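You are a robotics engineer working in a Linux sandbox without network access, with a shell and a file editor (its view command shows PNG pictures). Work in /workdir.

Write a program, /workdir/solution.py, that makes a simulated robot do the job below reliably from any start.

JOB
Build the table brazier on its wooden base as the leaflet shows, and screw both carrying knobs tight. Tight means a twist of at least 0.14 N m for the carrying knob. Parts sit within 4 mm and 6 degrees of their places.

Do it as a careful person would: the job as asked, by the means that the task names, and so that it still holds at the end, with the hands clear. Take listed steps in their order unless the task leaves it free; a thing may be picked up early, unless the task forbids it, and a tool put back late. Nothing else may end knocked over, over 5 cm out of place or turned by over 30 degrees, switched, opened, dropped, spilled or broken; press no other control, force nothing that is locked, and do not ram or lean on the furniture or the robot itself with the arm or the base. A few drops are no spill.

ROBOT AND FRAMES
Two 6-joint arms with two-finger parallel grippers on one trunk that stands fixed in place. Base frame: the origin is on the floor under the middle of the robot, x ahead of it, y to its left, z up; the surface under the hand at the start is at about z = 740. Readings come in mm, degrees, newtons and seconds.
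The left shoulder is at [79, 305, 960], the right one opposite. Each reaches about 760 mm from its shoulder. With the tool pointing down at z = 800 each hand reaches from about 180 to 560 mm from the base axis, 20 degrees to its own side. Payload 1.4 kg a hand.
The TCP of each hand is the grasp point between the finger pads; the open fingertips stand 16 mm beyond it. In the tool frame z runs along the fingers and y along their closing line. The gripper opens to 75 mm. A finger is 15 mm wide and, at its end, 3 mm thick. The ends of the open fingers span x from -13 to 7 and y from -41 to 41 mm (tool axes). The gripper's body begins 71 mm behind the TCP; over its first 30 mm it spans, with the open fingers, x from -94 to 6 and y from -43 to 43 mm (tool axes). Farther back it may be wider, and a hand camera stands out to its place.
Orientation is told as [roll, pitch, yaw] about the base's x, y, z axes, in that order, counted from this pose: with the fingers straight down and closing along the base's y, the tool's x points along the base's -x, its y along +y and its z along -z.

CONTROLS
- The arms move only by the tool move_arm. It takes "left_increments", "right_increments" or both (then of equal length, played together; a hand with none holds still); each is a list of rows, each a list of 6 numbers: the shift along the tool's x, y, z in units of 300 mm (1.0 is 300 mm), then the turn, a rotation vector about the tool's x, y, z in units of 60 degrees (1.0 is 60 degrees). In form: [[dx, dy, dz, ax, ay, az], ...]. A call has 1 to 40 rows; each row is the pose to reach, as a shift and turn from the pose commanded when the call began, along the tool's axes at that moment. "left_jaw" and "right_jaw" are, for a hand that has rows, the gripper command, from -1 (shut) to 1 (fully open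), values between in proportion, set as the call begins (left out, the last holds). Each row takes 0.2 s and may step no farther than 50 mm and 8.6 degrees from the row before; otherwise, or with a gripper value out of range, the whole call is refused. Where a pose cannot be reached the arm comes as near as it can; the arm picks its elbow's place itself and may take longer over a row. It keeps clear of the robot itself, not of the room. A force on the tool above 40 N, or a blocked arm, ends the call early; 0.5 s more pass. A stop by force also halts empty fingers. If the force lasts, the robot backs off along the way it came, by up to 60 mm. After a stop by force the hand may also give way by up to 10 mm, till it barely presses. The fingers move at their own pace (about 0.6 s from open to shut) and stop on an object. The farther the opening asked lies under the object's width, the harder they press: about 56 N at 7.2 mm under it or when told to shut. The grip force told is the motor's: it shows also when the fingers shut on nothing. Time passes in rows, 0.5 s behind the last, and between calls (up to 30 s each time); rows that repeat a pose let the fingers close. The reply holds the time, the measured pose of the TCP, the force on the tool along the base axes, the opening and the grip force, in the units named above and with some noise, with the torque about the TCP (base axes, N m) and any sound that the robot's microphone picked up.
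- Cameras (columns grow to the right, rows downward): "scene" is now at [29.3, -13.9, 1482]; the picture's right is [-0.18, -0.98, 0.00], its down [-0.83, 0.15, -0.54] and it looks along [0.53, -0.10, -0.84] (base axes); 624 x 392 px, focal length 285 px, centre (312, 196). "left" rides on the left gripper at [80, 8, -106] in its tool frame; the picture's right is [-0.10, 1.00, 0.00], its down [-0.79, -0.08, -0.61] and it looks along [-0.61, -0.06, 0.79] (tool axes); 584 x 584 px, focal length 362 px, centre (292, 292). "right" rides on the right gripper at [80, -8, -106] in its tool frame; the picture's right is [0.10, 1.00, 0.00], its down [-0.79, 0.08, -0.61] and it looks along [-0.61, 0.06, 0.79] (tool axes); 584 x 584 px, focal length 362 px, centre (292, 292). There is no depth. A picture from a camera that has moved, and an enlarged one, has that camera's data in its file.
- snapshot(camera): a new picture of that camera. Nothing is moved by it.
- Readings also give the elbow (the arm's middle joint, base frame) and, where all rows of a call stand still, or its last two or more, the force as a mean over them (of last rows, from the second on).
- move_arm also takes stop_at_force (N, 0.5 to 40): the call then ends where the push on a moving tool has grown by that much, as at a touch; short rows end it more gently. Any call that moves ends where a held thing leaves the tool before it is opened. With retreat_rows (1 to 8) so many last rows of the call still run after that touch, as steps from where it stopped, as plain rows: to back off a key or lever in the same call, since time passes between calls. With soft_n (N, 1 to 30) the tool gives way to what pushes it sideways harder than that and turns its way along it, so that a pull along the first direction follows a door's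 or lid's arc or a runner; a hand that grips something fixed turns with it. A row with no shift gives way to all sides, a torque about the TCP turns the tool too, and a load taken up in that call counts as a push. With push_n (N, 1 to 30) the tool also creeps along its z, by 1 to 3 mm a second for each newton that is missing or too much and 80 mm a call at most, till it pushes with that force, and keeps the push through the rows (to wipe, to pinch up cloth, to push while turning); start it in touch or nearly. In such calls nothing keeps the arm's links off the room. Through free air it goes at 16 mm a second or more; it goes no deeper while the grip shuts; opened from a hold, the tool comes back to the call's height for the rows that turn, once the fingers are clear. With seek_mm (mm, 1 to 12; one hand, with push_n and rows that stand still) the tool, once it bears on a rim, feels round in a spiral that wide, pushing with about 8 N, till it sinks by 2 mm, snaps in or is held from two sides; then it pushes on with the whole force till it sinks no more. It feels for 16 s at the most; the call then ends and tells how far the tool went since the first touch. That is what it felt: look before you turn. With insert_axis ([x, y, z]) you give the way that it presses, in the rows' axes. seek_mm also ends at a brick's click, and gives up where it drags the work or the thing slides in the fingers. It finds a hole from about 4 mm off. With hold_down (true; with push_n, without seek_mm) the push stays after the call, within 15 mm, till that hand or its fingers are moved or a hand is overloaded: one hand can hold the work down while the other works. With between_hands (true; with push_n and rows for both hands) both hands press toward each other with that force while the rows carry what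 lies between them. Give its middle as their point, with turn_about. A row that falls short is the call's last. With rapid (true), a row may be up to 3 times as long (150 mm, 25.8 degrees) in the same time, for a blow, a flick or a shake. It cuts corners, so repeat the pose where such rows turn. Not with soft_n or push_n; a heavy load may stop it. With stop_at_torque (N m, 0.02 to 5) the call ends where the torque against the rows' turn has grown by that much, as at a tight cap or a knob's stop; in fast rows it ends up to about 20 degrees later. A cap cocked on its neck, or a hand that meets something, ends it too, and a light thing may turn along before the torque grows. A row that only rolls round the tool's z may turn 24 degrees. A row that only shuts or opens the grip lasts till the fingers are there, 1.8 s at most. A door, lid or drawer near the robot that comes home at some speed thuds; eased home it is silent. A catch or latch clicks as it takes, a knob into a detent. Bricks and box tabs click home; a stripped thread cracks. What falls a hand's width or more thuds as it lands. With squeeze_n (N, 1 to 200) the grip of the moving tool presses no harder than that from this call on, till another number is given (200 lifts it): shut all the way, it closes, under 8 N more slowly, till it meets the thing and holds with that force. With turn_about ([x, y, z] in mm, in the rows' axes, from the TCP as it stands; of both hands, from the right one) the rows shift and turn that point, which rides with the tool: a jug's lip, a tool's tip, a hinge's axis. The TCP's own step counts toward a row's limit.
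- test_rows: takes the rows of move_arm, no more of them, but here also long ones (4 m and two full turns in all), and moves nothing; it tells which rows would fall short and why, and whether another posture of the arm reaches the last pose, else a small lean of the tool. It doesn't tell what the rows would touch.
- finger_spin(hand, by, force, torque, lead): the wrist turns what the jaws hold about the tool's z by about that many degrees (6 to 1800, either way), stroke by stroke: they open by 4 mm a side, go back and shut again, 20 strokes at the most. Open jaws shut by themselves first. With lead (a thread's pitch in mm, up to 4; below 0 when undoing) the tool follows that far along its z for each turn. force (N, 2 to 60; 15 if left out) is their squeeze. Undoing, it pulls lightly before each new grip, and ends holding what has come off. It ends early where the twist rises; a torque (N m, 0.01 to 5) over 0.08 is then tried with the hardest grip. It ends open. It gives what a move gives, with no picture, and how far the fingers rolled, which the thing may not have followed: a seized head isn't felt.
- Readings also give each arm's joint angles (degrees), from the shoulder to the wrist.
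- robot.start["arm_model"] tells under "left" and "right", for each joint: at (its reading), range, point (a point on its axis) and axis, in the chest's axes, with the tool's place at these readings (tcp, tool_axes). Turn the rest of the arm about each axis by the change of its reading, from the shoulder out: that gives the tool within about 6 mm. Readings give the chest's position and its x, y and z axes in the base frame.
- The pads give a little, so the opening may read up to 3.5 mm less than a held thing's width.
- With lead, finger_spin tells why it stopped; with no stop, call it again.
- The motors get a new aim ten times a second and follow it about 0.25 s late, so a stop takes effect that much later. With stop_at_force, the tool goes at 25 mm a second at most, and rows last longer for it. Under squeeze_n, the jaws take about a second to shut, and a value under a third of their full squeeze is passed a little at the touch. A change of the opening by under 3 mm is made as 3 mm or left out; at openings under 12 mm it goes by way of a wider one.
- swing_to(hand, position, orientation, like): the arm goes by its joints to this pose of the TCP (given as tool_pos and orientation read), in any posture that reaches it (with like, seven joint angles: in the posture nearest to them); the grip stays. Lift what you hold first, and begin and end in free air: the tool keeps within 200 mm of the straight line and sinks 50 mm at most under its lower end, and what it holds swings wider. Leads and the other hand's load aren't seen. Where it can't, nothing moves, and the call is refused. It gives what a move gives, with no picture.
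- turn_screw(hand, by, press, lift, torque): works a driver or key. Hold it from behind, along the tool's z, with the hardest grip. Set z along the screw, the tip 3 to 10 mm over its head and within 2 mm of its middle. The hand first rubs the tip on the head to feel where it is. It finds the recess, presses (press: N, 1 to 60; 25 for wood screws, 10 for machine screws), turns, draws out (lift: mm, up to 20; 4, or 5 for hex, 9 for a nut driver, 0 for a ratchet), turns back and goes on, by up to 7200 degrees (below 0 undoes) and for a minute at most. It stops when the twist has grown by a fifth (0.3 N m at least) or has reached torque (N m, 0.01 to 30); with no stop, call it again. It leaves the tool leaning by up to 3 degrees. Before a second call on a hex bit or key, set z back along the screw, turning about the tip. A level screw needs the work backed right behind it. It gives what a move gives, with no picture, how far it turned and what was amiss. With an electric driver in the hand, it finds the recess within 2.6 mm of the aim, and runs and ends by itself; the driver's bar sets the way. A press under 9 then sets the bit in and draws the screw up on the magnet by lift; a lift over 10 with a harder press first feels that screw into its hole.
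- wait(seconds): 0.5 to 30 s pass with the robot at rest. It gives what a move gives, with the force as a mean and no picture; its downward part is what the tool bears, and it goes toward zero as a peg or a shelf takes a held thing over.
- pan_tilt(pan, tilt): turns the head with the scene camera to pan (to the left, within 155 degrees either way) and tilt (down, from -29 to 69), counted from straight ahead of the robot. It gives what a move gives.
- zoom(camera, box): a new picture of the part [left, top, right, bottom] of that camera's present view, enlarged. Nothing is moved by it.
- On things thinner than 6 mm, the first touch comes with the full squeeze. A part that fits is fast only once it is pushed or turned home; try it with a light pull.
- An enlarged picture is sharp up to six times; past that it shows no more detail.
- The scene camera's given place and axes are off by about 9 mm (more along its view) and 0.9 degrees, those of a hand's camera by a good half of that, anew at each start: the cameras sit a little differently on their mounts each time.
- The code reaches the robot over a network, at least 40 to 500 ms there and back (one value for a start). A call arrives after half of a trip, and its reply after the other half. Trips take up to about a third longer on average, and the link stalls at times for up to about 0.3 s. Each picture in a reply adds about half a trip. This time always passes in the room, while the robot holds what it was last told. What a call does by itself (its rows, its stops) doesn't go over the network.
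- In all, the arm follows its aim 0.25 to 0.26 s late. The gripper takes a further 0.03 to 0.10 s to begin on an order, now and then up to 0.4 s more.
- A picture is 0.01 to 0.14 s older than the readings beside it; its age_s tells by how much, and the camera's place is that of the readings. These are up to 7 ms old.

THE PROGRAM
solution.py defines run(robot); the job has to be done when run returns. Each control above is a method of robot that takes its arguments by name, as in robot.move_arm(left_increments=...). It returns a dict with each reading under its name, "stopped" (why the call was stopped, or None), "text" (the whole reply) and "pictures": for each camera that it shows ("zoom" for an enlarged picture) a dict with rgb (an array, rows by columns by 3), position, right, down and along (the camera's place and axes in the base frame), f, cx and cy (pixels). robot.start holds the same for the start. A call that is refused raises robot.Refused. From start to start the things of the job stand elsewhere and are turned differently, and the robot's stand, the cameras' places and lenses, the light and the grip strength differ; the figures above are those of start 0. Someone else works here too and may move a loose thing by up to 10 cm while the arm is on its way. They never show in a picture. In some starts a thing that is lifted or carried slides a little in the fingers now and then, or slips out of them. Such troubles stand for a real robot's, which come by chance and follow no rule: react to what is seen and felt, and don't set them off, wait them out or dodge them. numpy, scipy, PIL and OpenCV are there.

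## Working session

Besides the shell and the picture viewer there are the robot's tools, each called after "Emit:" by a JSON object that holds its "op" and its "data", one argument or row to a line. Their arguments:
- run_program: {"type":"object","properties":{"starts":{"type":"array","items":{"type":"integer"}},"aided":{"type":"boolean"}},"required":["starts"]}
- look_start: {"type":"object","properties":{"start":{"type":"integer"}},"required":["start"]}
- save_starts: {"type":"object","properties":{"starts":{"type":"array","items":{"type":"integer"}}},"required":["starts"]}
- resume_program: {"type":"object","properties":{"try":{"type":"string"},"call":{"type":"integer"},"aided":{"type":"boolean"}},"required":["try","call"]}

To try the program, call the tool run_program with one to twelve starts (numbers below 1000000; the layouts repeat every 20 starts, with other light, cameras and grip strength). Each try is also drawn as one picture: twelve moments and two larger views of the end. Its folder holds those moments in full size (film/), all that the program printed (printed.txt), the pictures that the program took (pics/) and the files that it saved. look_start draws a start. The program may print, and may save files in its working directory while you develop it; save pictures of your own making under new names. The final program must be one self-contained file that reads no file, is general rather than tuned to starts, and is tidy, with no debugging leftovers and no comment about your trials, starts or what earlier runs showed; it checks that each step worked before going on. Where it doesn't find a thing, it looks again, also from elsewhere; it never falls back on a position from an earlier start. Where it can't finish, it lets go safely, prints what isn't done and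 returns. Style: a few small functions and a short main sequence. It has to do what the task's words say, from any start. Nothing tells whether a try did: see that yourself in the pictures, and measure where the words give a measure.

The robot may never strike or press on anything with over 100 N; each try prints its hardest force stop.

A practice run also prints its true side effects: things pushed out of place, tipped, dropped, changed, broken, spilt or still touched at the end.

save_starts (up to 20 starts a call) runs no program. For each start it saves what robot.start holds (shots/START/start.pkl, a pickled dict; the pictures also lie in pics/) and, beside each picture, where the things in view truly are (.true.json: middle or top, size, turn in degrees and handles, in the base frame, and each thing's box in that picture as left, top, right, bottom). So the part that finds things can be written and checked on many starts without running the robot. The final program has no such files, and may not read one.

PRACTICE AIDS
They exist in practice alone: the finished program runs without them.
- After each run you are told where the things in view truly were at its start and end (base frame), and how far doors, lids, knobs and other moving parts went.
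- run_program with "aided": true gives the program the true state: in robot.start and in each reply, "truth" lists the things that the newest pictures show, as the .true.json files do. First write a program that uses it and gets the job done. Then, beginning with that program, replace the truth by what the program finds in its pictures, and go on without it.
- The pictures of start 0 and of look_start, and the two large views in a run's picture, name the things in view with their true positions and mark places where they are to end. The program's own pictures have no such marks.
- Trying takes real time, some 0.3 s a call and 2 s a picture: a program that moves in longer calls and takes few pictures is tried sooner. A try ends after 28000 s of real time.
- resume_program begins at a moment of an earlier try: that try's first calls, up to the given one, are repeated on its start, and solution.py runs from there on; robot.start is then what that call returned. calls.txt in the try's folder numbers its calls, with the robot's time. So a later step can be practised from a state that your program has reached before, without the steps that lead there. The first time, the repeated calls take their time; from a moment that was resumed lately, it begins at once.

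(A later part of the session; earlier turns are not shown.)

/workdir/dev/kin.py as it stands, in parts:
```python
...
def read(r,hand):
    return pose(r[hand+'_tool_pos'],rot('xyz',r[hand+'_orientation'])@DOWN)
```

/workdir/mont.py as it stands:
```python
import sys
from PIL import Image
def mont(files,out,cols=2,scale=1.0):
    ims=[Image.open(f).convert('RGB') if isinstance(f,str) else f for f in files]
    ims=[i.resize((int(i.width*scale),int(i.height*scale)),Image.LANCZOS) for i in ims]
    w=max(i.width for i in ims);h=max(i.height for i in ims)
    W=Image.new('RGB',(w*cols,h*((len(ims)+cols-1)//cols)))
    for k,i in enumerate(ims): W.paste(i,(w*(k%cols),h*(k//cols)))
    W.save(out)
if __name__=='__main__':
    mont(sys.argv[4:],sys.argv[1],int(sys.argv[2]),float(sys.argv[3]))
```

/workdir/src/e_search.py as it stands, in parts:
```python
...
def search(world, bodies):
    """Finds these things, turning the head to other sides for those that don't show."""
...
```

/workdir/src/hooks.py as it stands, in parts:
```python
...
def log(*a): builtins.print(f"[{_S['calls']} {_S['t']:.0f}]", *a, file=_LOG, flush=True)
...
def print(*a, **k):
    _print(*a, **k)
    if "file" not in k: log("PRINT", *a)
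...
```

Emit:
{"op": "resume_program", "data": {
  "try": "022_start55",
  "call": 1029,
  "aided": true
}}

```text
start 55: the program ran to its end; ended at 1830 s after 73 calls; force stops 0; side effects: none; picture: runs/024_start55/film.png
truly, at the start (base frame, mm): brazier base middle [494.0, -34.0, 763.0], turned -94.0 degrees; firebrick middle [290.0, 443.0, 751.0], turned 163.0 degrees; firebrick middle [296.0, 266.0, 751.0], turned -23.0 degrees; firebrick middle [308.0, -103.0, 751.0], turned -68.0 degrees; firebrick middle [257.0, -304.0, 751.0], turned -155.0 degrees; notched end plate middle [432.0, 246.0, 792.0], turned -67.0 degrees; side plate middle [517.0, 282.0, 781.0], turned -67.0 degrees; notched end plate middle [475.0, 264.0, 792.0], turned -67.0 degrees; side plate middle [560.0, 299.0, 781.0], turned -67.0 degrees; grill bar middle [394.0, -366.0, 767.0], turned -88.0 degrees; grill bar middle [434.0, -364.0, 767.0], turned -88.0 degrees; grill bar middle [473.0, -363.0, 767.0], turned -88.0 degrees; grill bar middle [513.0, -361.0, 767.0], turned -88.0 degrees; grill bar middle [553.0, -360.0, 767.0], turned -88.0 degrees; grill bar middle [593.0, -358.0, 767.0], turned -88.0 degrees; carrying knob middle [307.0, 30.0, 758.0], turned 42.0 degrees
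truly, at the end (base frame, mm): brazier base middle [349.0, -17.0, 763.0], turned -99.0 degrees; firebrick middle [392.0, 28.0, 775.0], turned 81.0 degrees; firebrick middle [323.0, 40.0, 775.0], turned -99.0 degrees; firebrick middle [374.0, -73.0, 775.0], turned 81.0 degrees; firebrick middle [306.0, -62.0, 775.0], turned -99.0 degrees; notched end plate middle [331.0, -121.0, 806.0], turned -10.0 degrees; side plate middle [421.0, -29.0, 805.0], turned -99.0 degrees; notched end plate middle [366.0, 88.0, 806.0], turned -10.0 degrees; side plate middle [276.0, -5.0, 805.0], turned -99.0 degrees; grill bar middle [405.0, -27.0, 846.0], turned 81.0 degrees; grill bar middle [382.0, -23.0, 846.0], turned 81.0 degrees; grill bar middle [360.0, -21.0, 846.0], turned 81.0 degrees; grill bar middle [337.0, -16.0, 846.0], turned 81.0 degrees; grill bar middle [314.0, -12.0, 846.0], turned -99.0 degrees; grill bar middle [291.0, -7.0, 846.0], turned -99.0 degrees; carrying knob middle [322.0, -541.0, 758.0], turned 41.0 degrees
```

```bash
cd /workdir; ls runs | tail -1; grep -v "fit\|settle" runs/$(ls runs | tail -1)/log.txt | cut -c1-330
```

```text
024_start55
[1029 0] free_hands 
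[1048 1773] open lag -0.15 T -0.06 w 43.8 F 0.0 [{'name': 'carrying knob', 'centre': [322.0, -541.0, 758.0], 'size': [32.0, 32.0, 37.0], 'yaw': 41.0, 'tilt': 0, 'foot_top_z': [740.0, 777.0]}]
[1050 1775] shut lag -0.15 T -0.11 w 30.4 F 54.5 [{'name': 'carrying knob', 'centre': [322.0, -541.0, 758.0], 'size': [32.0, 32.0, 37.0], 'yaw': 41.0, 'tilt': 0, 'foot_top_z': [740.0, 777.0]}]
[1052 1777] roll 0 lag 1.85 T 0.24 w 30.4 F 54.9 [{'name': 'carrying knob', 'centre': [322.0, -541.0, 758.0], 'size': [32.0, 32.0, 37.0], 'yaw': 41.0, 'tilt': 0, 'foot_top_z': [740.0, 777.0]}]
[1054 1778] roll 1 lag 2.44 T 0.33 w 30.3 F 54.9 [{'name': 'carrying knob', 'centre': [322.0, -541.0, 758.0], 'size': [32.0, 32.0, 37.0], 'yaw': 41.0, 'tilt': 0, 'foot_top_z': [740.0, 777.0]}]
[1056 1780] roll 2 lag 2.14 T 0.25 w 30.3 F 55.1 [{'name': 'carrying knob', 'centre': [322.0, -541.0, 758.0], 'size': [32.0, 32.0, 37.0], 'yaw': 41.0, 'tilt': 0, 'foot_top_z': [740.0, 777.0]}]
[1058 1781] roll 3 lag 2.34 T 0.38 w 30.1 F 54.8 [{'name': 'carrying knob', 'centre': [322.0, -541.0, 758.0], 'size': [32.0, 32.0, 37.0], 'yaw': 41.0, 'tilt': 0, 'foot_top_z': [740.0, 777.0]}]
[1060 1782] roll 4 lag 2.83 T 0.49 w 30.1 F 55.0 [{'name': 'carrying knob', 'centre': [322.0, -541.0, 758.0], 'size': [32.0, 32.0, 37.0], 'yaw': 41.0, 'tilt': 0, 'foot_top_z': [740.0, 777.0]}]
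[1062 1784] roll 5 lag 3.83 T 0.55 w 30.1 F 55.0 [{'name': 'carrying knob', 'centre': [322.0, -541.0, 758.0], 'size': [32.0, 32.0, 37.0], 'yaw': 41.0, 'tilt': 0, 'foot_top_z': [740.0, 777.0]}]
[1064 1788] waited lag 3.53 T 0.46 w 30.1 F 55.0 [{'name': 'carrying knob', 'centre': [322.0, -541.0, 758.0], 'size': [32.0, 32.0, 37.0], 'yaw': 41.0, 'tilt': 0, 'foot_top_z': [740.0, 777.0]}]
[1083 1811] open lag -0.16 T -0.05 w 43.9 F 0.1 [{'name': 'carrying knob', 'centre': [322.0, -541.0, 758.0], 'size': [32.0, 32.0, 37.0], 'yaw': 41.0, 'tilt': 0, 'foot_top_z': [740.0, 777.0]}]
[1085 1813] shut lag -0.16 T -0.06 w 30.6 F 55.0 [{'name': 'carrying knob', 'centre': [322.0, -541.0, 758.0], 'size': [32.0, 32.0, 37.0], 'yaw': 41.0, 'tilt': 0, 'foot_top_z': [740.0, 777.0]}]
[1087 1814] roll 0 lag 1.84 T 0.21 w 30.6 F 55.2 [{'name': 'carrying knob', 'centre': [322.0, -541.0, 758.0], 'size': [32.0, 32.0, 37.0], 'yaw': 41.0, 'tilt': 0, 'foot_top_z': [740.0, 777.0]}]
[1089 1816] roll 1 lag 1.54 T 0.2 w 30.4 F 55.5 [{'name': 'carrying knob', 'centre': [322.0, -541.0, 758.0], 'size': [32.0, 32.0, 37.0], 'yaw': 41.0, 'tilt': 0, 'foot_top_z': [740.0, 777.0]}]
[1091 1817] roll 2 lag 1.75 T 0.24 w 30.4 F 55.5 [{'name': 'carrying knob', 'centre': [322.0, -541.0, 758.0], 'size': [32.0, 32.0, 37.0], 'yaw': 41.0, 'tilt': 0, 'foot_top_z': [740.0, 777.0]}]
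[1093 1819] roll 3 lag 2.35 T 0.42 w 30.4 F 55.1 [{'name': 'carrying knob', 'centre': [322.0, -541.0, 758.0], 'size': [32.0, 32.0, 37.0], 'yaw': 41.0, 'tilt': 0, 'foot_top_z': [740.0, 777.0]}]
[1095 1820] roll 4 lag 2.95 T 0.47 w 30.4 F 54.9 [{'name': 'carrying knob', 'centre': [322.0, -541.0, 758.0], 'size': [32.0, 32.0, 37.0], 'yaw': 41.0, 'tilt': 0, 'foot_top_z': [740.0, 777.0]}]
[1097 1821] roll 5 lag 3.65 T 0.63 w 30.4 F 54.9 [{'name': 'carrying knob', 'centre': [322.0, -541.0, 758.0], 'size': [32.0, 32.0, 37.0], 'yaw': 41.0, 'tilt': 0, 'foot_top_z': [740.0, 777.0]}]
[1099 1825] waited lag 3.35 T 0.51 w 30.4 F 54.9 [{'name': 'carrying knob', 'centre': [322.0, -541.0, 758.0], 'size': [32.0, 32.0, 37.0], 'yaw': 41.0, 'tilt': 0, 'foot_top_z': [740.0, 777.0]}]
[1102 1830] cpu 2.969210132
```

```bash
cd /workdir; R=runs/022_start56; python mont.py tmp/a.png 3 0.7 $R/f021.jpg $R/f030.jpg $R/f040.jpg $R/f043.jpg $R/pics/000_scene.png $R/film/01*.png; sed -n 40,41p $R/log.txt; sed -n 90,99p $R/log.txt | cut -c1-100
```

```text
[29 20]   -> find True [462. 662. 740.   0.]
[29 20] table_edges 
[69 129]    fit 41 n=2 share 0.63 w 229 d [ 1.2 -0.7  0.9  0.   0.   0. ] sd [0.3 0.3 0.9 0.1 0.1 0.
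[69 129]    fit 42 n=2 share 0.31 w 225 d [ 3.2 -3.1  0.3  0.   0.  -0. ] sd [0.3 0.4 1.  0.1 0.1 0.
[69 129]    fit 43 n=2 share 0.62 w 227 d [ 1.3 -0.9  0.4  0.   0.   0.7] sd [0.2 0.2 0.6 0.1 0.1 2.
[69 129]   -> find True [ 233. -256.  740.    1.]
[69 129] find  carrying knob  0.5
[70 129]    fit 44 n=2 share 0.64 w 224 d [ 0.  -0.2  0.7 -0.   0.   0. ] sd [0.4 0.1 0.9 0.1 0.1 0.
[70 129]    fit 45 n=2 share 0.29 w 226 d [ 6.   0.1  0.6 -0.   0.   0. ] sd [0.4 0.1 1.  0.1 0.1 0.
[70 129]    fit 46 n=2 share 0.64 w 224 d [ 0.2 -0.2  0.3 -0.   0.   0.2] sd [0.3 0.1 0.6 0.1 0.1 2.
[70 129]   -> find True [313.  12. 740.   0.]
[70 129] CHECKPOINT bring_base 70
```

View /workdir/tmp/a.png

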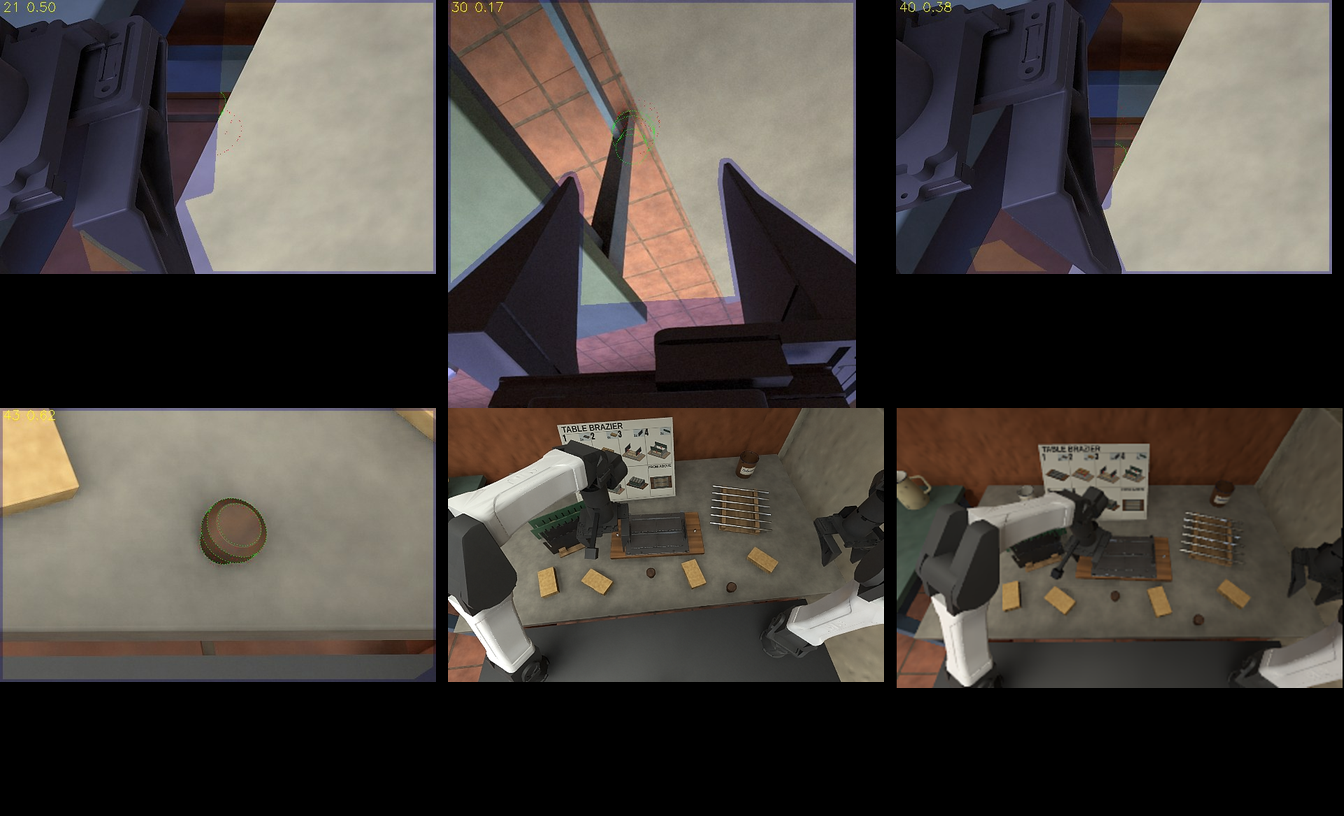

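```bash
cd /workdir; f(){ sed -n $2p runs/022_start$1/log.txt | sed -E 's/ sd \[[^]]*\]//; s/ +/ /g; s/\[ /[/g; s/left hand out of reach, approached as far as the arm can//; s/\(1 is at the shoulder\)//' | cut -c1-150; }; f 53 186,200; grep -n "> lower" runs/022_start53/log.txt | sed -E 's/ +/ /g' | cut -c1-100 | head -24; grep -n "> crooked" runs/022_start5[4589]/log.txt runs/022_start6*/log.txt | sed -E 's/runs.022_start//; s/log.txt//; s/ +/ /g' | cut -c1-100
```

```text
[219 412] settle 4 err [0.1 0.3 0.2 0.1 -0.2 -0.1] bias [1.1 -2.1 -3.2 0.4 -0.1 0.2] q [44. 51. 55. 73. 0. -45.]
[219 412] lower right [361. 29. 740. -87.] [51. 35. 24. 180.] 26
[222 417] -> lower -0.8 [-1.8 -0.5 -0.8 -0.3 -1. -0.1] aim [51. 35.]
[227 423] fit 80 n=21 share 0.62 w 1121 d [0.3 1.1 -0.7 0.2 0. 0.1] 0.7s
[227 423] fit 81 n=1 share 0.69 w 190 d [-0.8 -0.2 -0.2 -0. 0.4 0.3] 0.2s
[227 423] -> mount [-0.8 -0.2 -0.2 -0. 0.4 0.3]
[227 423] CHECKPOINT firebrick 227
[227 423] mount firebrick
[227 423] pick right firebrick 0 [0. 0. 0. 0.]
[231 436] fit 82 n=1 share 0.69 w 219 d [4.6 -2.8 0.1 0.1 0.1 0.2] 0.3s
[233 438] fit 83 n=1 share 0.71 w 220 d [0.2 -0.6 -0.6 0.1 0. -0. ] 0.3s
[236 442] settle 2 err [0.4 0.1 -0.8 -0.1 -0.2 -0.2] bias [-0.9 -0.6 1.7 -0.1 0.1 -0.2] q [-23. 13. 125. 40. -1. 77.]
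[239 446] settle 3 err [-0.1 -1. 1. 0.2 0.1 -0.3] bias [0.3 1.3 1.8 -0.1 0.2 -0. ] q [-23. 18. 127. 34. -1. 77.]
[242 450] settle 2 err [-0.5 -1.3 1. 0.3 -0.2 -0. ] bias [0. 3. -1.6 -0.5 0. -0.1] q [-23. 12. 125. 41. -1. 77.]
[242 450] -> pick 53.6 [-0.1 0. -22.9 0. -0. 0. ]
146:[161 314] -> lower -0.3 [-1.2 0.5 -0.3 1. -1.3 -0.1] aim [-51. 35.]
167:[190 362] -> lower 2.2 [-1.4 1.6 2.2 0.6 -1. 0.3] aim [-51. -35.]
188:[222 417] -> lower -0.8 [-1.8 -0.5 -0.8 -0.3 -1. -0.1] aim [51. 35.]
209:[255 474] -> lower 4.5 [-0.2 -2.4 4.5 -0.6 -0.9 0.1] aim [ 51. -35.]
215:[262 483] -> lower 19.7 [ 0. -1.9 19.7 -0.9 -0.7 -0.2] aim [ 53.6 -35. ]
221:[270 493] -> lower 18.9 [ 2.9 -2. 18.9 -0.6 -1.5 -0.1] aim [ 48.4 -35. ]
227:[279 505] -> lower 2.8 [-0.3 -2.2 2.8 -1.1 -1.6 -0. ] aim [ 52.3 -37.3]
233:[288 517] -> lower 4.0 [-0.4 -1.8 4. -0.6 -0.9 0.3] aim [ 52.3 -32.7]
239:[297 529] -> lower 2.7 [-2.8 -1.4 2.7 -0.9 -0.8 -0.1] aim [ 49.7 -37.3]
245:[307 542] -> lower 3.8 [-2.8 -3. 3.8 -0.6 -0.9 0.1] aim [ 49.7 -32.7]
251:[316 554] -> lower 19.3 [ 1.1 -1.8 19.3 -1. -1.1 -0.2] aim [ 54.9 -37.3]
257:[325 565] -> lower 19.5 [ 2.1 -0.2 19.5 -0.6 -0.6 0.1] aim [ 54.9 -32.7]
263:[337 578] -> lower 19.0 [ 2.2 -1.8 19. -0.3 -1.4 0. ] aim [ 47.1 -37.3]
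269:[344 587] -> lower 20.8 [ 2.6 -1.7 20.8 -0.7 -1. 0.2] aim [ 47.1 -32.7]
275:[350 595] -> lower 21.5 [ 2.2 -1.1 21.5 -0.8 -0.9 -0. ] aim [ 56.2 -35. ]
281:[359 606] -> lower 19.1 [ 1.9 -1.1 19.1 -0.4 -1.3 -0.2] aim [ 45.8 -35. ]
287:[367 617] -> lower 6.1 [-1.3 -1.1 6.1 -0.8 -1.1 -0.1] aim [ 51. -39.5]
293:[376 629] -> lower 5.0 [-1. -1.3 5. -0.9 -1. 0.2] aim [ 51. -30.5]
299:[386 642] -> lower 5.3 [ 1.2 -1.1 5.3 -1.1 -1.6 -0. ] aim [ 53.6 -39.5]
305:[394 653] -> lower 5.1 [ 1. -2.7 5.1 -0.9 -1.5 0. ] aim [ 53.6 -30.5]
357:[445 735] -> lower 0.0 [-1.2 -0.6 0. -0.4 -1.2 0.2] aim [ 51. -35.]
380:[478 795] -> lower 1.1 [-1.2 0.3 1.1 -0.2 0. 0. ] aim [106. 0.]
403:[510 848] -> lower 0.0 [ 0.7 -0.8 0. -0.2 -0.5 -0. ] aim [-106. 0.]
433:[559 928] -> lower 2.4 [-0.7 1.2 2.4 1.1 -0.2 -0. ] aim [ 0. 74.]
54/:458:[670 1255] -> crooked_bars 1 [[1.2, 0.7, 0.7, -1.8, 2.0, 4.5], [0.8, 0.0, 0.2, 0.5, -0.4, -0
54/:488:[697 1309] -> crooked_bars 0 [[1.1, 0.7, 0.6, -2.0, 2.3, 0.9], [0.9, -0.0, 0.2, 0.6, -0.3, -
54/:732:[1114 2038] -> crooked_bars 1 [[1.3, 0.8, 0.9, -1.8, 2.5, 1.0], [0.8, 0.1, 0.4, 0.9, -0.3, -
54/:762:[1142 2093] -> crooked_bars 1 [[1.0, 0.9, 0.9, -1.4, 3.1, 1.0], [0.8, 0.1, 0.4, 0.9, 0.0, -0
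54/:792:[1169 2146] -> crooked_bars 0 [[1.5, 0.6, 1.0, -1.7, -0.4, 1.1], [0.9, 0.3, 0.3, 0.7, 0.4, -
55/:445:[620 1096] -> crooked_bars 1 [[0.4, 3.3, 2.2, 1.5, 0.4, -0.0], [0.1, 0.4, 0.1, 0.2, 0.5, -1.
55/:475:[649 1148] -> crooked_bars 0 [[0.4, 0.2, 2.3, 1.7, 0.6, 0.0], [0.3, 0.2, 0.3, 0.3, 0.7, -0.9
55/:693:[1045 1761] -> crooked_bars 1 [[0.5, 0.4, 2.6, 1.6, 0.6, -0.4], [0.3, 0.3, 0.4, 0.4, 0.8, -0
55/:723:[1075 1813] -> crooked_bars 1 [[0.6, 0.6, -2.8, 1.6, 0.5, -0.1], [0.3, 0.4, -0.0, 0.5, 0.8, 
55/:753:[1108 1869] -> crooked_bars 0 [[0.6, 0.4, -1.5, 1.6, 0.1, -0.1], [0.4, 0.5, -0.0, 0.6, 0.8, 
55/:916:[1389 2337] -> crooked_bars 0 [[0.6, 0.4, -1.5, 1.6, 0.6, -0.2], [0.4, 0.5, 0.0, 0.7, 0.9, -
55/:1079:[1668 2817] -> crooked_bars 0 [[0.7, 0.5, -1.5, 1.6, 0.6, -0.1], [0.4, 0.6, 0.1, 0.6, 0.9, 
55/:1242:[1942 3293] -> crooked_bars 0 [[0.6, 0.5, -1.5, 1.5, 0.4, -0.1], [0.4, 0.6, 0.1, 0.7, 0.9, 
58/:457:[662 1068] -> crooked_bars 0 [[1.6, 1.0, 1.5, 1.6, 2.3, 1.8], [-0.2, -0.0, 0.2, -0.0, -0.5, 
58/:697:[1081 1696] -> crooked_bars 1 [[2.0, 1.0, 2.0, 2.0, 2.6, 0.8], [-0.2, 0.0, 0.6, -0.1, -0.5, 
58/:727:[1114 1748] -> crooked_bars 1 [[1.9, 1.0, 2.2, 2.0, -4.5, 1.5], [-0.2, -0.1, 0.6, -0.0, -0.1
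58/:757:[1145 1799] -> crooked_bars 1 [[2.0, 1.0, 2.3, 1.9, -4.8, 1.6], [-0.2, -0.1, 0.6, 0.1, -0.2,
58/:787:[1173 1847] -> crooked_bars 1 [[1.9, 1.1, 2.3, 2.0, -3.2, 1.6], [-0.2, -0.0, 0.6, 0.1, -0.4,
58/:830:[1211 1906] -> crooked_bars 0 [[1.6, 0.9, 2.2, 1.9, -1.9, 1.9], [0.0, 0.0, 0.6, -0.1, 0.4, 0
58/:839:[1214 1909] -> crooked_bars 0 [[1.7, 1.0, 2.1, 1.9, -2.0, 1.8], [0.1, 0.1, 0.6, -0.2, 0.4, 0
59/:464:[683 1360] -> crooked_bars 1 [[0.9, 3.6, -0.4, 0.2, -0.7, -0.6], [-0.3, -0.7, -0.1, -0.1, -0
59/:494:[712 1421] -> crooked_bars 0 [[1.6, -1.3, -0.5, 0.1, -1.0, -1.0], [-0.3, -0.2, -0.0, -0.2, -
59/:759:[1202 2323] -> crooked_bars 0 [[1.6, -1.1, -0.8, 0.4, -0.6, -0.8], [-0.3, -0.2, -0.2, -0.3, 
60/:557:[847 1332] -> crooked_bars 2 [[2.4, -0.9, -0.8, -1.3, -0.7, -3.5], [-0.3, -0.3, 0.5, 0.2, -0
60/:608:[910 1429] -> crooked_bars 0 [[0.7, -1.0, -1.1, -2.0, -1.5, 0.9], [0.4, -0.4, 0.4, 0.2, -0.4
60/:855:[1364 2130] -> crooked_bars 0 [[0.4, -1.2, -1.5, -2.0, -1.8, 1.0], [0.3, -0.3, 0.6, 0.1, -0.
61/:446:[644 1211] -> crooked_bars 1 [[1.4, -0.3, -1.7, -0.2, 1.8, 3.5], [-0.1, -0.3, 0.3, 0.4, -0.1
61/:476:[676 1271] -> crooked_bars 0 [[1.7, -0.1, -1.4, -0.5, 1.8, 0.5], [-0.2, -0.1, 0.6, 0.7, -0.0
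61/:712:[1106 2004] -> crooked_bars 0 [[1.8, -0.3, -1.6, -0.1, 1.9, 0.6], [-0.1, 0.0, 0.6, 0.6, 0.1,
62/:451:[653 1070] -> crooked_bars 2 [[0.6, 1.4, 0.7, 1.2, 2.7, 3.5], [-0.3, -0.5, -0.0, 0.0, -0.1, 
62/:502:[709 1156] -> crooked_bars 0 [[1.2, 2.3, 0.5, 0.6, 0.9, 2.3], [-0.4, -0.6, -0.2, -0.0, 0.0, 
62/:730:[1109 1780] -> crooked_bars 2 [[0.8, 2.6, 1.1, 0.6, 1.6, 2.7], [-0.4, -0.5, -0.2, -0.1, 0.0,
62/:781:[1177 1880] -> crooked_bars 0 [[0.9, -0.7, 0.9, 1.3, 1.3, 1.2], [-0.4, -0.3, -0.2, -0.0, 0.1
64/:469:[682 1192] -> crooked_bars 3 [[2.0, 0.6, 2.6, 1.8, 3.3, 4.3], [-0.5, -0.2, -0.2, 0.5, 0.1, -
64/:541:[764 1320] -> crooked_bars 1 [[2.5, 0.9, 0.9, 2.0, 0.0, 1.7], [-0.6, -0.3, -0.5, 0.1, -0.2, 
64/:571:[798 1378] -> crooked_bars 0 [[0.2, 0.7, 1.2, 2.2, -0.1, 1.9], [-0.0, -0.3, -0.6, 0.2, -0.2,
64/:843:[1294 2156] -> crooked_bars 0 [[0.5, 0.9, 1.2, 2.2, -0.3, 1.8], [-0.1, -0.3, -0.5, 0.1, -0.2
```

```bash
cd /workdir; f(){ sed -n $2p runs/022_start$1/log.txt | sed -E 's/ sd \[[^]]*\]//; s/ +/ /g; s/\[ /[/g; s/left hand out of reach, approached as far as the arm can//; s/\(1 is at the shoulder\)//' | cut -c1-150; }; f 58 728,749;  f 58 758,779 | grep -v "n=1 "
```

```text
[1114 1748] CHECKPOINT grill bar 1114
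[1114 1748] mount grill bar
[1114 1748] pick right grill bar 0 [0. 0. 0. -0.]
[1117 1760] fit 245 n=76 share 0.57 w 1860 d [3. 2.6 2.6 0.5 0. 0.4] 1.1s
[1117 1760] fit 246 n=1 share 0.65 w 137 d [0. -0. -0.1 -0. -0. -0.1] 0.0s
[1120 1765] settle 2 err [-0. 1. 1.1 -0.2 -0. 0.1] bias [0.4 -1.5 -0.4 0.4 -0. -0.2] q [52. 47. 49. 87. -1. -39.]
[1122 1767] settle 2 err [-0.2 0.4 -1. 0.3 -0.1 -0.2] bias [1.7 -1.5 3. 0.1 0.5 -0.2] q [52. 48. 52. 82. -1. -39.]
[1125 1771] settle 2 err [-1.6 -0.8 -0.5 0.1 -0.1 -0.4] bias [0. -2.3 -5.9 0.6 -0.2 -0.2] q [52. 47. 48. 88. -1. -39.]
[1125 1771] -> pick 9.2 [0.2 0. -2.3 0. -0.1 0. ]
[1125 1771] insert right base [0. -34. 106. 180.]
[1127 1773] fit 247 n=1 share 0.69 w 46 d [-0. 0. 0. 0. -0. 0.1] 0.2s
[1127 1773] fit 248 n=75 share 0.60 w 1347 d [-1.4 1.7 2.1 0.4 -0.3 -0.3] 0.8s
[1131 1778] settle 4 err [0.5 0.3 1.4 -0.1 0.1 -0.1] bias [-0.2 -0.6 -3.4 0.5 -0.1 0.1] q [52. 47. 49. 86. -1. -39.]
[1132 1778] fit 249 n=1 share 0.72 w 46 d [-0. 0. 0. 0. -0. 0.] 0.2s
[1132 1778] fit 250 n=75 share 0.58 w 1269 d [-1.5 0.5 2.3 0.8 -0.3 -0.1] 0.8s
[1134 1780] settle 2 err [0.5 0.5 1.5 -0.2 0. -0. ] bias [-1.3 -0.9 -4.7 0.7 -0.1 0.1] q [52. 47. 51. 85. -0. -38.]
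[1134 1780] lower right [365. 36. 742. -86.] [0. -34. 106. 180.] 14
[1136 1784] -> lower 0.4 [2.3 -0.1 0.4 -0.4 -0.3 -0.1] aim [0. -34.5]
[1141 1789] fit 251 n=76 share 0.59 w 1522 d [-1.3 0.5 2.3 0.7 -0.1 0.2] 0.9s
[1141 1789] fit 252 n=1 share 0.69 w 127 d [0. -0. -0.2 -0. -0. -0.2] 0.2s
[1141 1789] -> mount [0. -0. -0.2 -0. -0. -0.2]
[1141 1789] crooked_bars 
[1145 1799] CHECKPOINT grill bar 1145
[1145 1799] mount grill bar
[1145 1799] pick right grill bar 0 [0. 0. 0. -0.]
[1148 1810] fit 260 n=76 share 0.58 w 1832 d [2.7 2.6 2.3 0.6 0.1 0.3] 1.3s
[1150 1815] settle 1 err [0.4 0.3 -1.7 -0.3 -0.1 0.4] bias [0. 0. 0. 0. 0. 0.] q [52. 47. 49. 87. -1. -38.]
[1152 1817] settle 2 err [-0.6 0.9 -1. -0. -0.3 0.1] bias [0.6 -0.3 3. 0. 0.3 -0.2] q [52. 48. 52. 82. -1. -38.]
[1155 1821] settle 2 err [1.5 -1.1 1.7 -0.3 0.3 0. ] bias [-0.3 -1. -5.8 0.5 -0.3 -0.1] q [52. 47. 48. 88. -1. -39.]
[1155 1821] -> pick 9.2 [-0.2 0. -2.2 0. 0.2 0. ]
[1155 1821] insert right base [0. -34. 106. 180.]
[1157 1822] fit 263 n=75 share 0.57 w 1261 d [-1.1 1.7 2.3 0.5 -0.1 -0.2] 0.8s
[1159 1825] settle 2 err [-0.1 0.1 -1.5 -0. -0.3 -0. ] bias [0.1 -1.1 -2.3 0.5 -0.2 -0.1] q [52. 47. 50. 86. -1. -39.]
[1160 1825] fit 265 n=75 share 0.58 w 1270 d [-2.3 0.8 1.3 0.7 -0.2 -0.1] 0.8s
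[1162 1828] settle 2 err [0.5 0.3 0.7 -0.1 -0.1 -0.2] bias [-0.3 -0.4 -0.5 0.5 0.2 -0.1] q [52. 47. 51. 84. -1. -39.]
[1162 1828] lower right [365. 37. 741. -86.] [0. -34. 106. 180.] 14
[1164 1831] -> lower 1.3 [0.4 0.5 1.3 -0.1 -0.2 0.1] aim [0. -34.5]
[1169 1837] fit 266 n=76 share 0.59 w 1579 d [-0.6 1.1 2. 0.8 -0.1 0.1] 1.0s
[1169 1837] -> mount [0. 0.1 -0.1 -0. -0. -0. ]
[1169 1837] crooked_bars 
```

```bash
cd /workdir; cat > dev/inhand.py <<'E'
import re,glob,sys,numpy as np
np.set_printoptions(precision=1,suppress=True,linewidth=160)
D={}
for f in sorted(sum((glob.glob(f'runs/{r}_*/log.txt') for r in sys.argv[1:]),[])):
    L=open(f).read().split('\n'); part=None; held=False; lastcall=None
    for i,l in enumerate(L):
        m=re.search(r'\] pick +\w+ (\w+ ?\w*?) -?\d',l)
        if m: part=m.group(1)
        if '-> pick' in l: held=True; n=0
        if held and (('-> lower' in l and not any('settle' in x for x in L[i+1:i+2])) or 'TROUBLE' in l or 'CHECKPOINT' in l or '] pick' in l or '] slide' in l): held=False
        m=re.search(r'\[(\d+) \d+\] +fit (\d+) n=(\d+) share (\S+) w (\d+) d \[([^]]*)\]',l)
        if held and m and m.group(1)!=lastcall:
            lastcall=m.group(1); d=np.array(m.group(6).split(),float); n+=1
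            D.setdefault(part,[]).append((f.split('/')[1],m.group(2),n,float(m.group(4)),d))
for p,v in D.items():
    d=np.array([x[4] for x in v]); print(p,len(v),'sd',d.std(0),'share min',np.percentile([x[3] for x in v],[0,2,50]))
    for x in v:
        if np.abs(x[4][:3]).max()>2.8 or np.abs(x[4][3:]).max()>1.6 or x[3]<0.4: print('   ',*x)
E
python dev/inhand.py 019 022; grep -B7 "left the tool" runs/019_*/log.txt | grep -v TROUB | head -12 | cut -c1-150
```

```text
firebrick 343 sd [0.5 0.2 0.8 0.1 0.5 0.1] share min [0.7 0.7 0.7]
    019_start42 45 2 0.69 [-0.3 -1.4 -3.2 -0.1  0.9 -0.1]
    019_start42 90 4 0.71 [-0.6 -0.  -0.1 -0.1  2.7  0.1]
    022_start53 68 1 0.74 [ 0.9 -0.1  3.5  0.  -2.2 -0. ]
    022_start57 80 1 0.72 [ 0.2  0.1  3.  -0.  -2.2  0.3]
    022_start59 76 3 0.74 [ 0.4  0.   3.3 -0.  -1.5  0. ]
    022_start60 83 1 0.73 [-0.9  0.   5.3 -0.  -1.5  0.1]
    022_start60 97 4 0.73 [-0.5  0.  -0.2 -0.   2.6  0. ]
carrying knob 125 sd [0.7 0.3 0.8 0.1 0.3 0. ] share min [0.  0.4 0.6]
    019_start42 49 2 0.02 [-1.3  1.2 -0.   0.   0.  -0. ]
    022_start54 228 2 0.39 [ 0.1  0.  -0.1 -0.  -0.   0. ]
    022_start60 56 2 0.66 [-5.5 -0.8  2.9  0.2  0.2 -0.1]
    022_start60 269 2 0.39 [ 0.2 -0.1 -0.2 -0.  -0.2 -0. ]
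end plate 87 sd [0.6 0.1 0.5 0.1 0.3 0.1] share min [0.6 0.6 0.7]
    022_start60 115 3 0.71 [ 2.9  0.3  2.5  0.  -1.3 -0. ]
side plate 95 sd [0.  0.2 0.  0.1 0.  0.1] share min [0.5 0.5 0.7]
grill bar 240 sd [0.  0.1 0.  0.  0.  0.1] share min [0.5 0.6 0.7]
runs/019_start50/log.txt-[265 456]    fit 78 n=1 share 0.70 w 219 d [-0.4 -1.8 -2.3  0.1  0.3  0.4] sd [0.2 0.2 0.4 0.4 0.4 0.2] 0.3s
runs/019_start50/log.txt-[267 458]    fit 79 n=1 share 0.67 w 221 d [ 0.5  0.8 -1.8  0.1  0.7 -0.1] sd [0.2 0.2 0.3 0.4 0.3 0.2] 0.3s
runs/019_start50/log.txt-[269 461]    settle 1 err [-0.1 -0.5 -1.5  0.4 -0.2  0.1] bias [0. 0. 0. 0. 0. 0.] q [ -12.   18.  118.   41.    0. -104.]
runs/019_start50/log.txt-[271 464]    settle 2 err [-0.1  0.4  0.3  0.1  0.1  0.1] bias [ 0.   0.9  1.8 -0.3  0.2 -0.1] q [ -12.   22.  120.   35.    
runs/019_start50/log.txt-[274 468]    settle 2 err [-0.8  1.6  1.9 -0.5 -0.1 -0. ] bias [ 1.  -2.6 -3.2  0.4  0.3  0. ] q [ -12.   17.  118.   43.    
runs/019_start50/log.txt-[274 468]   -> pick 53.5 [ -0.1   0.  -23.6   0.    0.    0. ]
runs/019_start50/log.txt-[274 468] insert  right [ 51.  35.  24. 180.]
runs/019_start50/log.txt:[275 470] STOP stopped in row 3 (right hand): the held thing left the tool; the commanded pose is now the measured one
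runs/019_start50/log.txt:[275 470] PRINT Setback: the right arm stopped: stopped in row 3 (right hand): the held thing left the tool; the commanded po
```

```bash
cd /workdir; cat dev/dry.py
```

```text
# kinematic dry run of the planning with ideal arms and perfect sight
import sys,pickle,inspect,time; sys.path.insert(0,'/workdir/dev')
import os,glob,numpy as np
from multiprocessing import Pool
g={}
exec(''.join(open(f).read() for f in sorted(glob.glob('/workdir/src/[a-g]_*.py'))),g); globals().update(g)
np.set_printoptions(precision=0,suppress=True,linewidth=200)
L=pickle.load(open('/workdir/dev/layouts.pkl','rb'))
START=pickle.load(open('/workdir/shots/0/start.pkl','rb'))
class R: Refused=KeyError; start=START
notes=[]
def ctx():
    st=inspect.stack(0); fs=[f.function for f in st]
    part=next((f.frame.f_locals.get('part') or f.frame.f_locals.get('knob') for f in st if f.function in('pick','insert','set_down','tighten','mount','right_knob')),None)
    return [f for f in fs if f in('pick','insert','set_down','tighten','slide','drag','calibrate','go_home','travel','let_go','right_knob','hand_over')][::-1],part
def wmove(w,ways,**jaws):
    for arm,way in ways.items():
        if (j:=jaws.get(arm.name+'_jaw')) is not None: arm.width=max((j+1)*37.5,3) if j>-1 else 3
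        for T in way:
            x=between(arm.command,T)
            if norm(x[:3])>50 or norm(x[3:5])>.3 and norm(x[3:])>8.6: notes.append(('step',ctx()[0],x))
            arm.command=arm.told=T
            fr=arm.freedom(T)
            if fr<-2.5: c,p=ctx(); notes.append(('reach',arm.name,c,p and p.name,round(fr)))
            P=move(T,hand_points(max(arm.width,arm.load.width if arm.load else 0)))
            if P[:,2].min()<TABLE+1: notes.append(('table',ctx()[0]))
            for b in w.bodies:
                if isinstance(b.holder,Arm): continue
                B=w.pose(b); k=b.gap(B,P)<(20 if b is w.base else 0)
                if k.any() and b.shape.inside(move(inv(B),P[k])).any():
                    c,p=ctx()
                    if b is not p and 'drag' not in c and not (b is w.base and p and p.name==BRICK and c==['insert']) and not ('slide' in c and arm.width<4): notes.append(('hit',arm.name,c,p and p.name,b.name))
World.move=wmove
World.measure=lambda w,v,b,doubt=1,without=None,least=0:w.pose(b)
World.locate=lambda w,v,b,doubt=1:w.pose(b)
Arm.look=lambda a:None; Arm.grips=lambda a,w:True
g['look_past_load']=lambda a:None; g['true_bars']=lambda w:None
def tighten(w,knob):
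    a=w.arms[knob.side]; s=g['begin_stroke'](w,a,knob); notes.append(('stroke',s)); g['let_go'](a); return True
g['tighten']=tighten
_slide=g['slide']
def slide(w,b,way,arms):
    s=w.pose(b); hs=[g['handle'](w,a,b,way) for a in arms]
    notes.append(('SLIDE',b.name,len(way),(way[-1]-s)[:2,3].round().tolist() if b is not w.base else (way[-1][:2,3].tolist(),round(yaw_of(way[-1])),round(g['stretch'](w,way[-1]))),[h and round(np.degrees(np.arccos(-h[0][2,2]))) for h in hs],len(w.contents(b))))
    return _slide(w,b,way,arms)
g['slide']=slide
_pick=g['pick']
def pk(w,a,p,tilt,here):
    T=w.pose(p)@here@p.grasp(tilt); f=min(a.freedom(T),a.freedom(shift(z=24)@T))
    if f<1 or abs(tilt)>24: notes.append(('pk',p.name[:3],tilt,round(f),round(np.degrees(np.arccos(min(1,here[2,2]))))))
    return _pick(w,a,p,tilt,here)
g['pick']=pk
_ins=g['insert']
def ins(w,a,h,place):
    T=w.pose(h)@place@inv(a.load.rel); f=min(a.freedom(T),a.freedom(shift(z=a.load.rise+10)@T))
    if f<0: notes.append(('in',a.load.name[:3],round(f)))
    return _ins(w,a,h,place)
g['insert']=ins
_sd=g['set_down']; cnt=[0]
def sd(*a): cnt[0]+=1; return _sd(*a)
g['set_down']=sd
def make(seed):
    rng=np.random.default_rng(seed); t=L[seed%20]; amp=0 if seed<20 else 1
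    w=World(R); make_things(w); w.table=(max(t['table'][0],190)+8,-640,620)
    for a in w.arms.values(): a.calibrated=True; a.command=a.told=a.home
    for b in w.contents(None): w.put(b,on_table(5000,0,0))
    ps=[t['base'],t['plate rack'],t['bar rack']]+(t['bricks']+[(340,-300,0)])[:4]+(t['knobs']+[(330,-60,0)])[:2]
    for b,p in zip(w.contents(None),ps):
        for k in range(3000):
            T=on_table(*(np.array(p)+(amp*(1+k/30)+k/10*(not amp))*rng.normal(size=3)*((10,15,5) if b.name not in ORDER else (20,40,40)))); w.put(b,T)
            pts=np.vstack([move(w.pose(c),c.points) for c in [b]+w.contents(b)])
            if b.name not in ORDER and not amp or w.gap(pts,[b]+w.contents(b)).min()>13 and pts[:,0].min()>w.table[0] and (b.name not in ORDER or T[0,3]<460): break
    for name in (BRICK,KNOB):
        parts=loose_parts(w,name)
        for part,slot in zip(parts,sorted((p.slot for p in parts),key=lambda s:-w.x[s[1]])): part.slot=slot
    return w
def one(seed):
    notes.clear(); cnt[0]=0; w=make(seed); t=time.process_time()
    try: g['build'](w); w.hands_away(); res='ok'
    except Trouble as e: res='FAIL '+str(e)
    out=[]
    for n in map(str,notes):
        n=n.replace("'","")
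        if n not in out and not (n.startswith('(stroke') and int(n[9:-1])>28): out.append(n)
    return f'{seed} {res} moved {cnt[0]} {time.process_time()-t:.0f}s '+' '.join(out)
if __name__=='__main__':
    with Pool() as p:
        for r in p.imap(one,range(int(sys.argv[1]),int(sys.argv[2]))): print(r[:int(os.environ.get('W',520))],flush=True)
```

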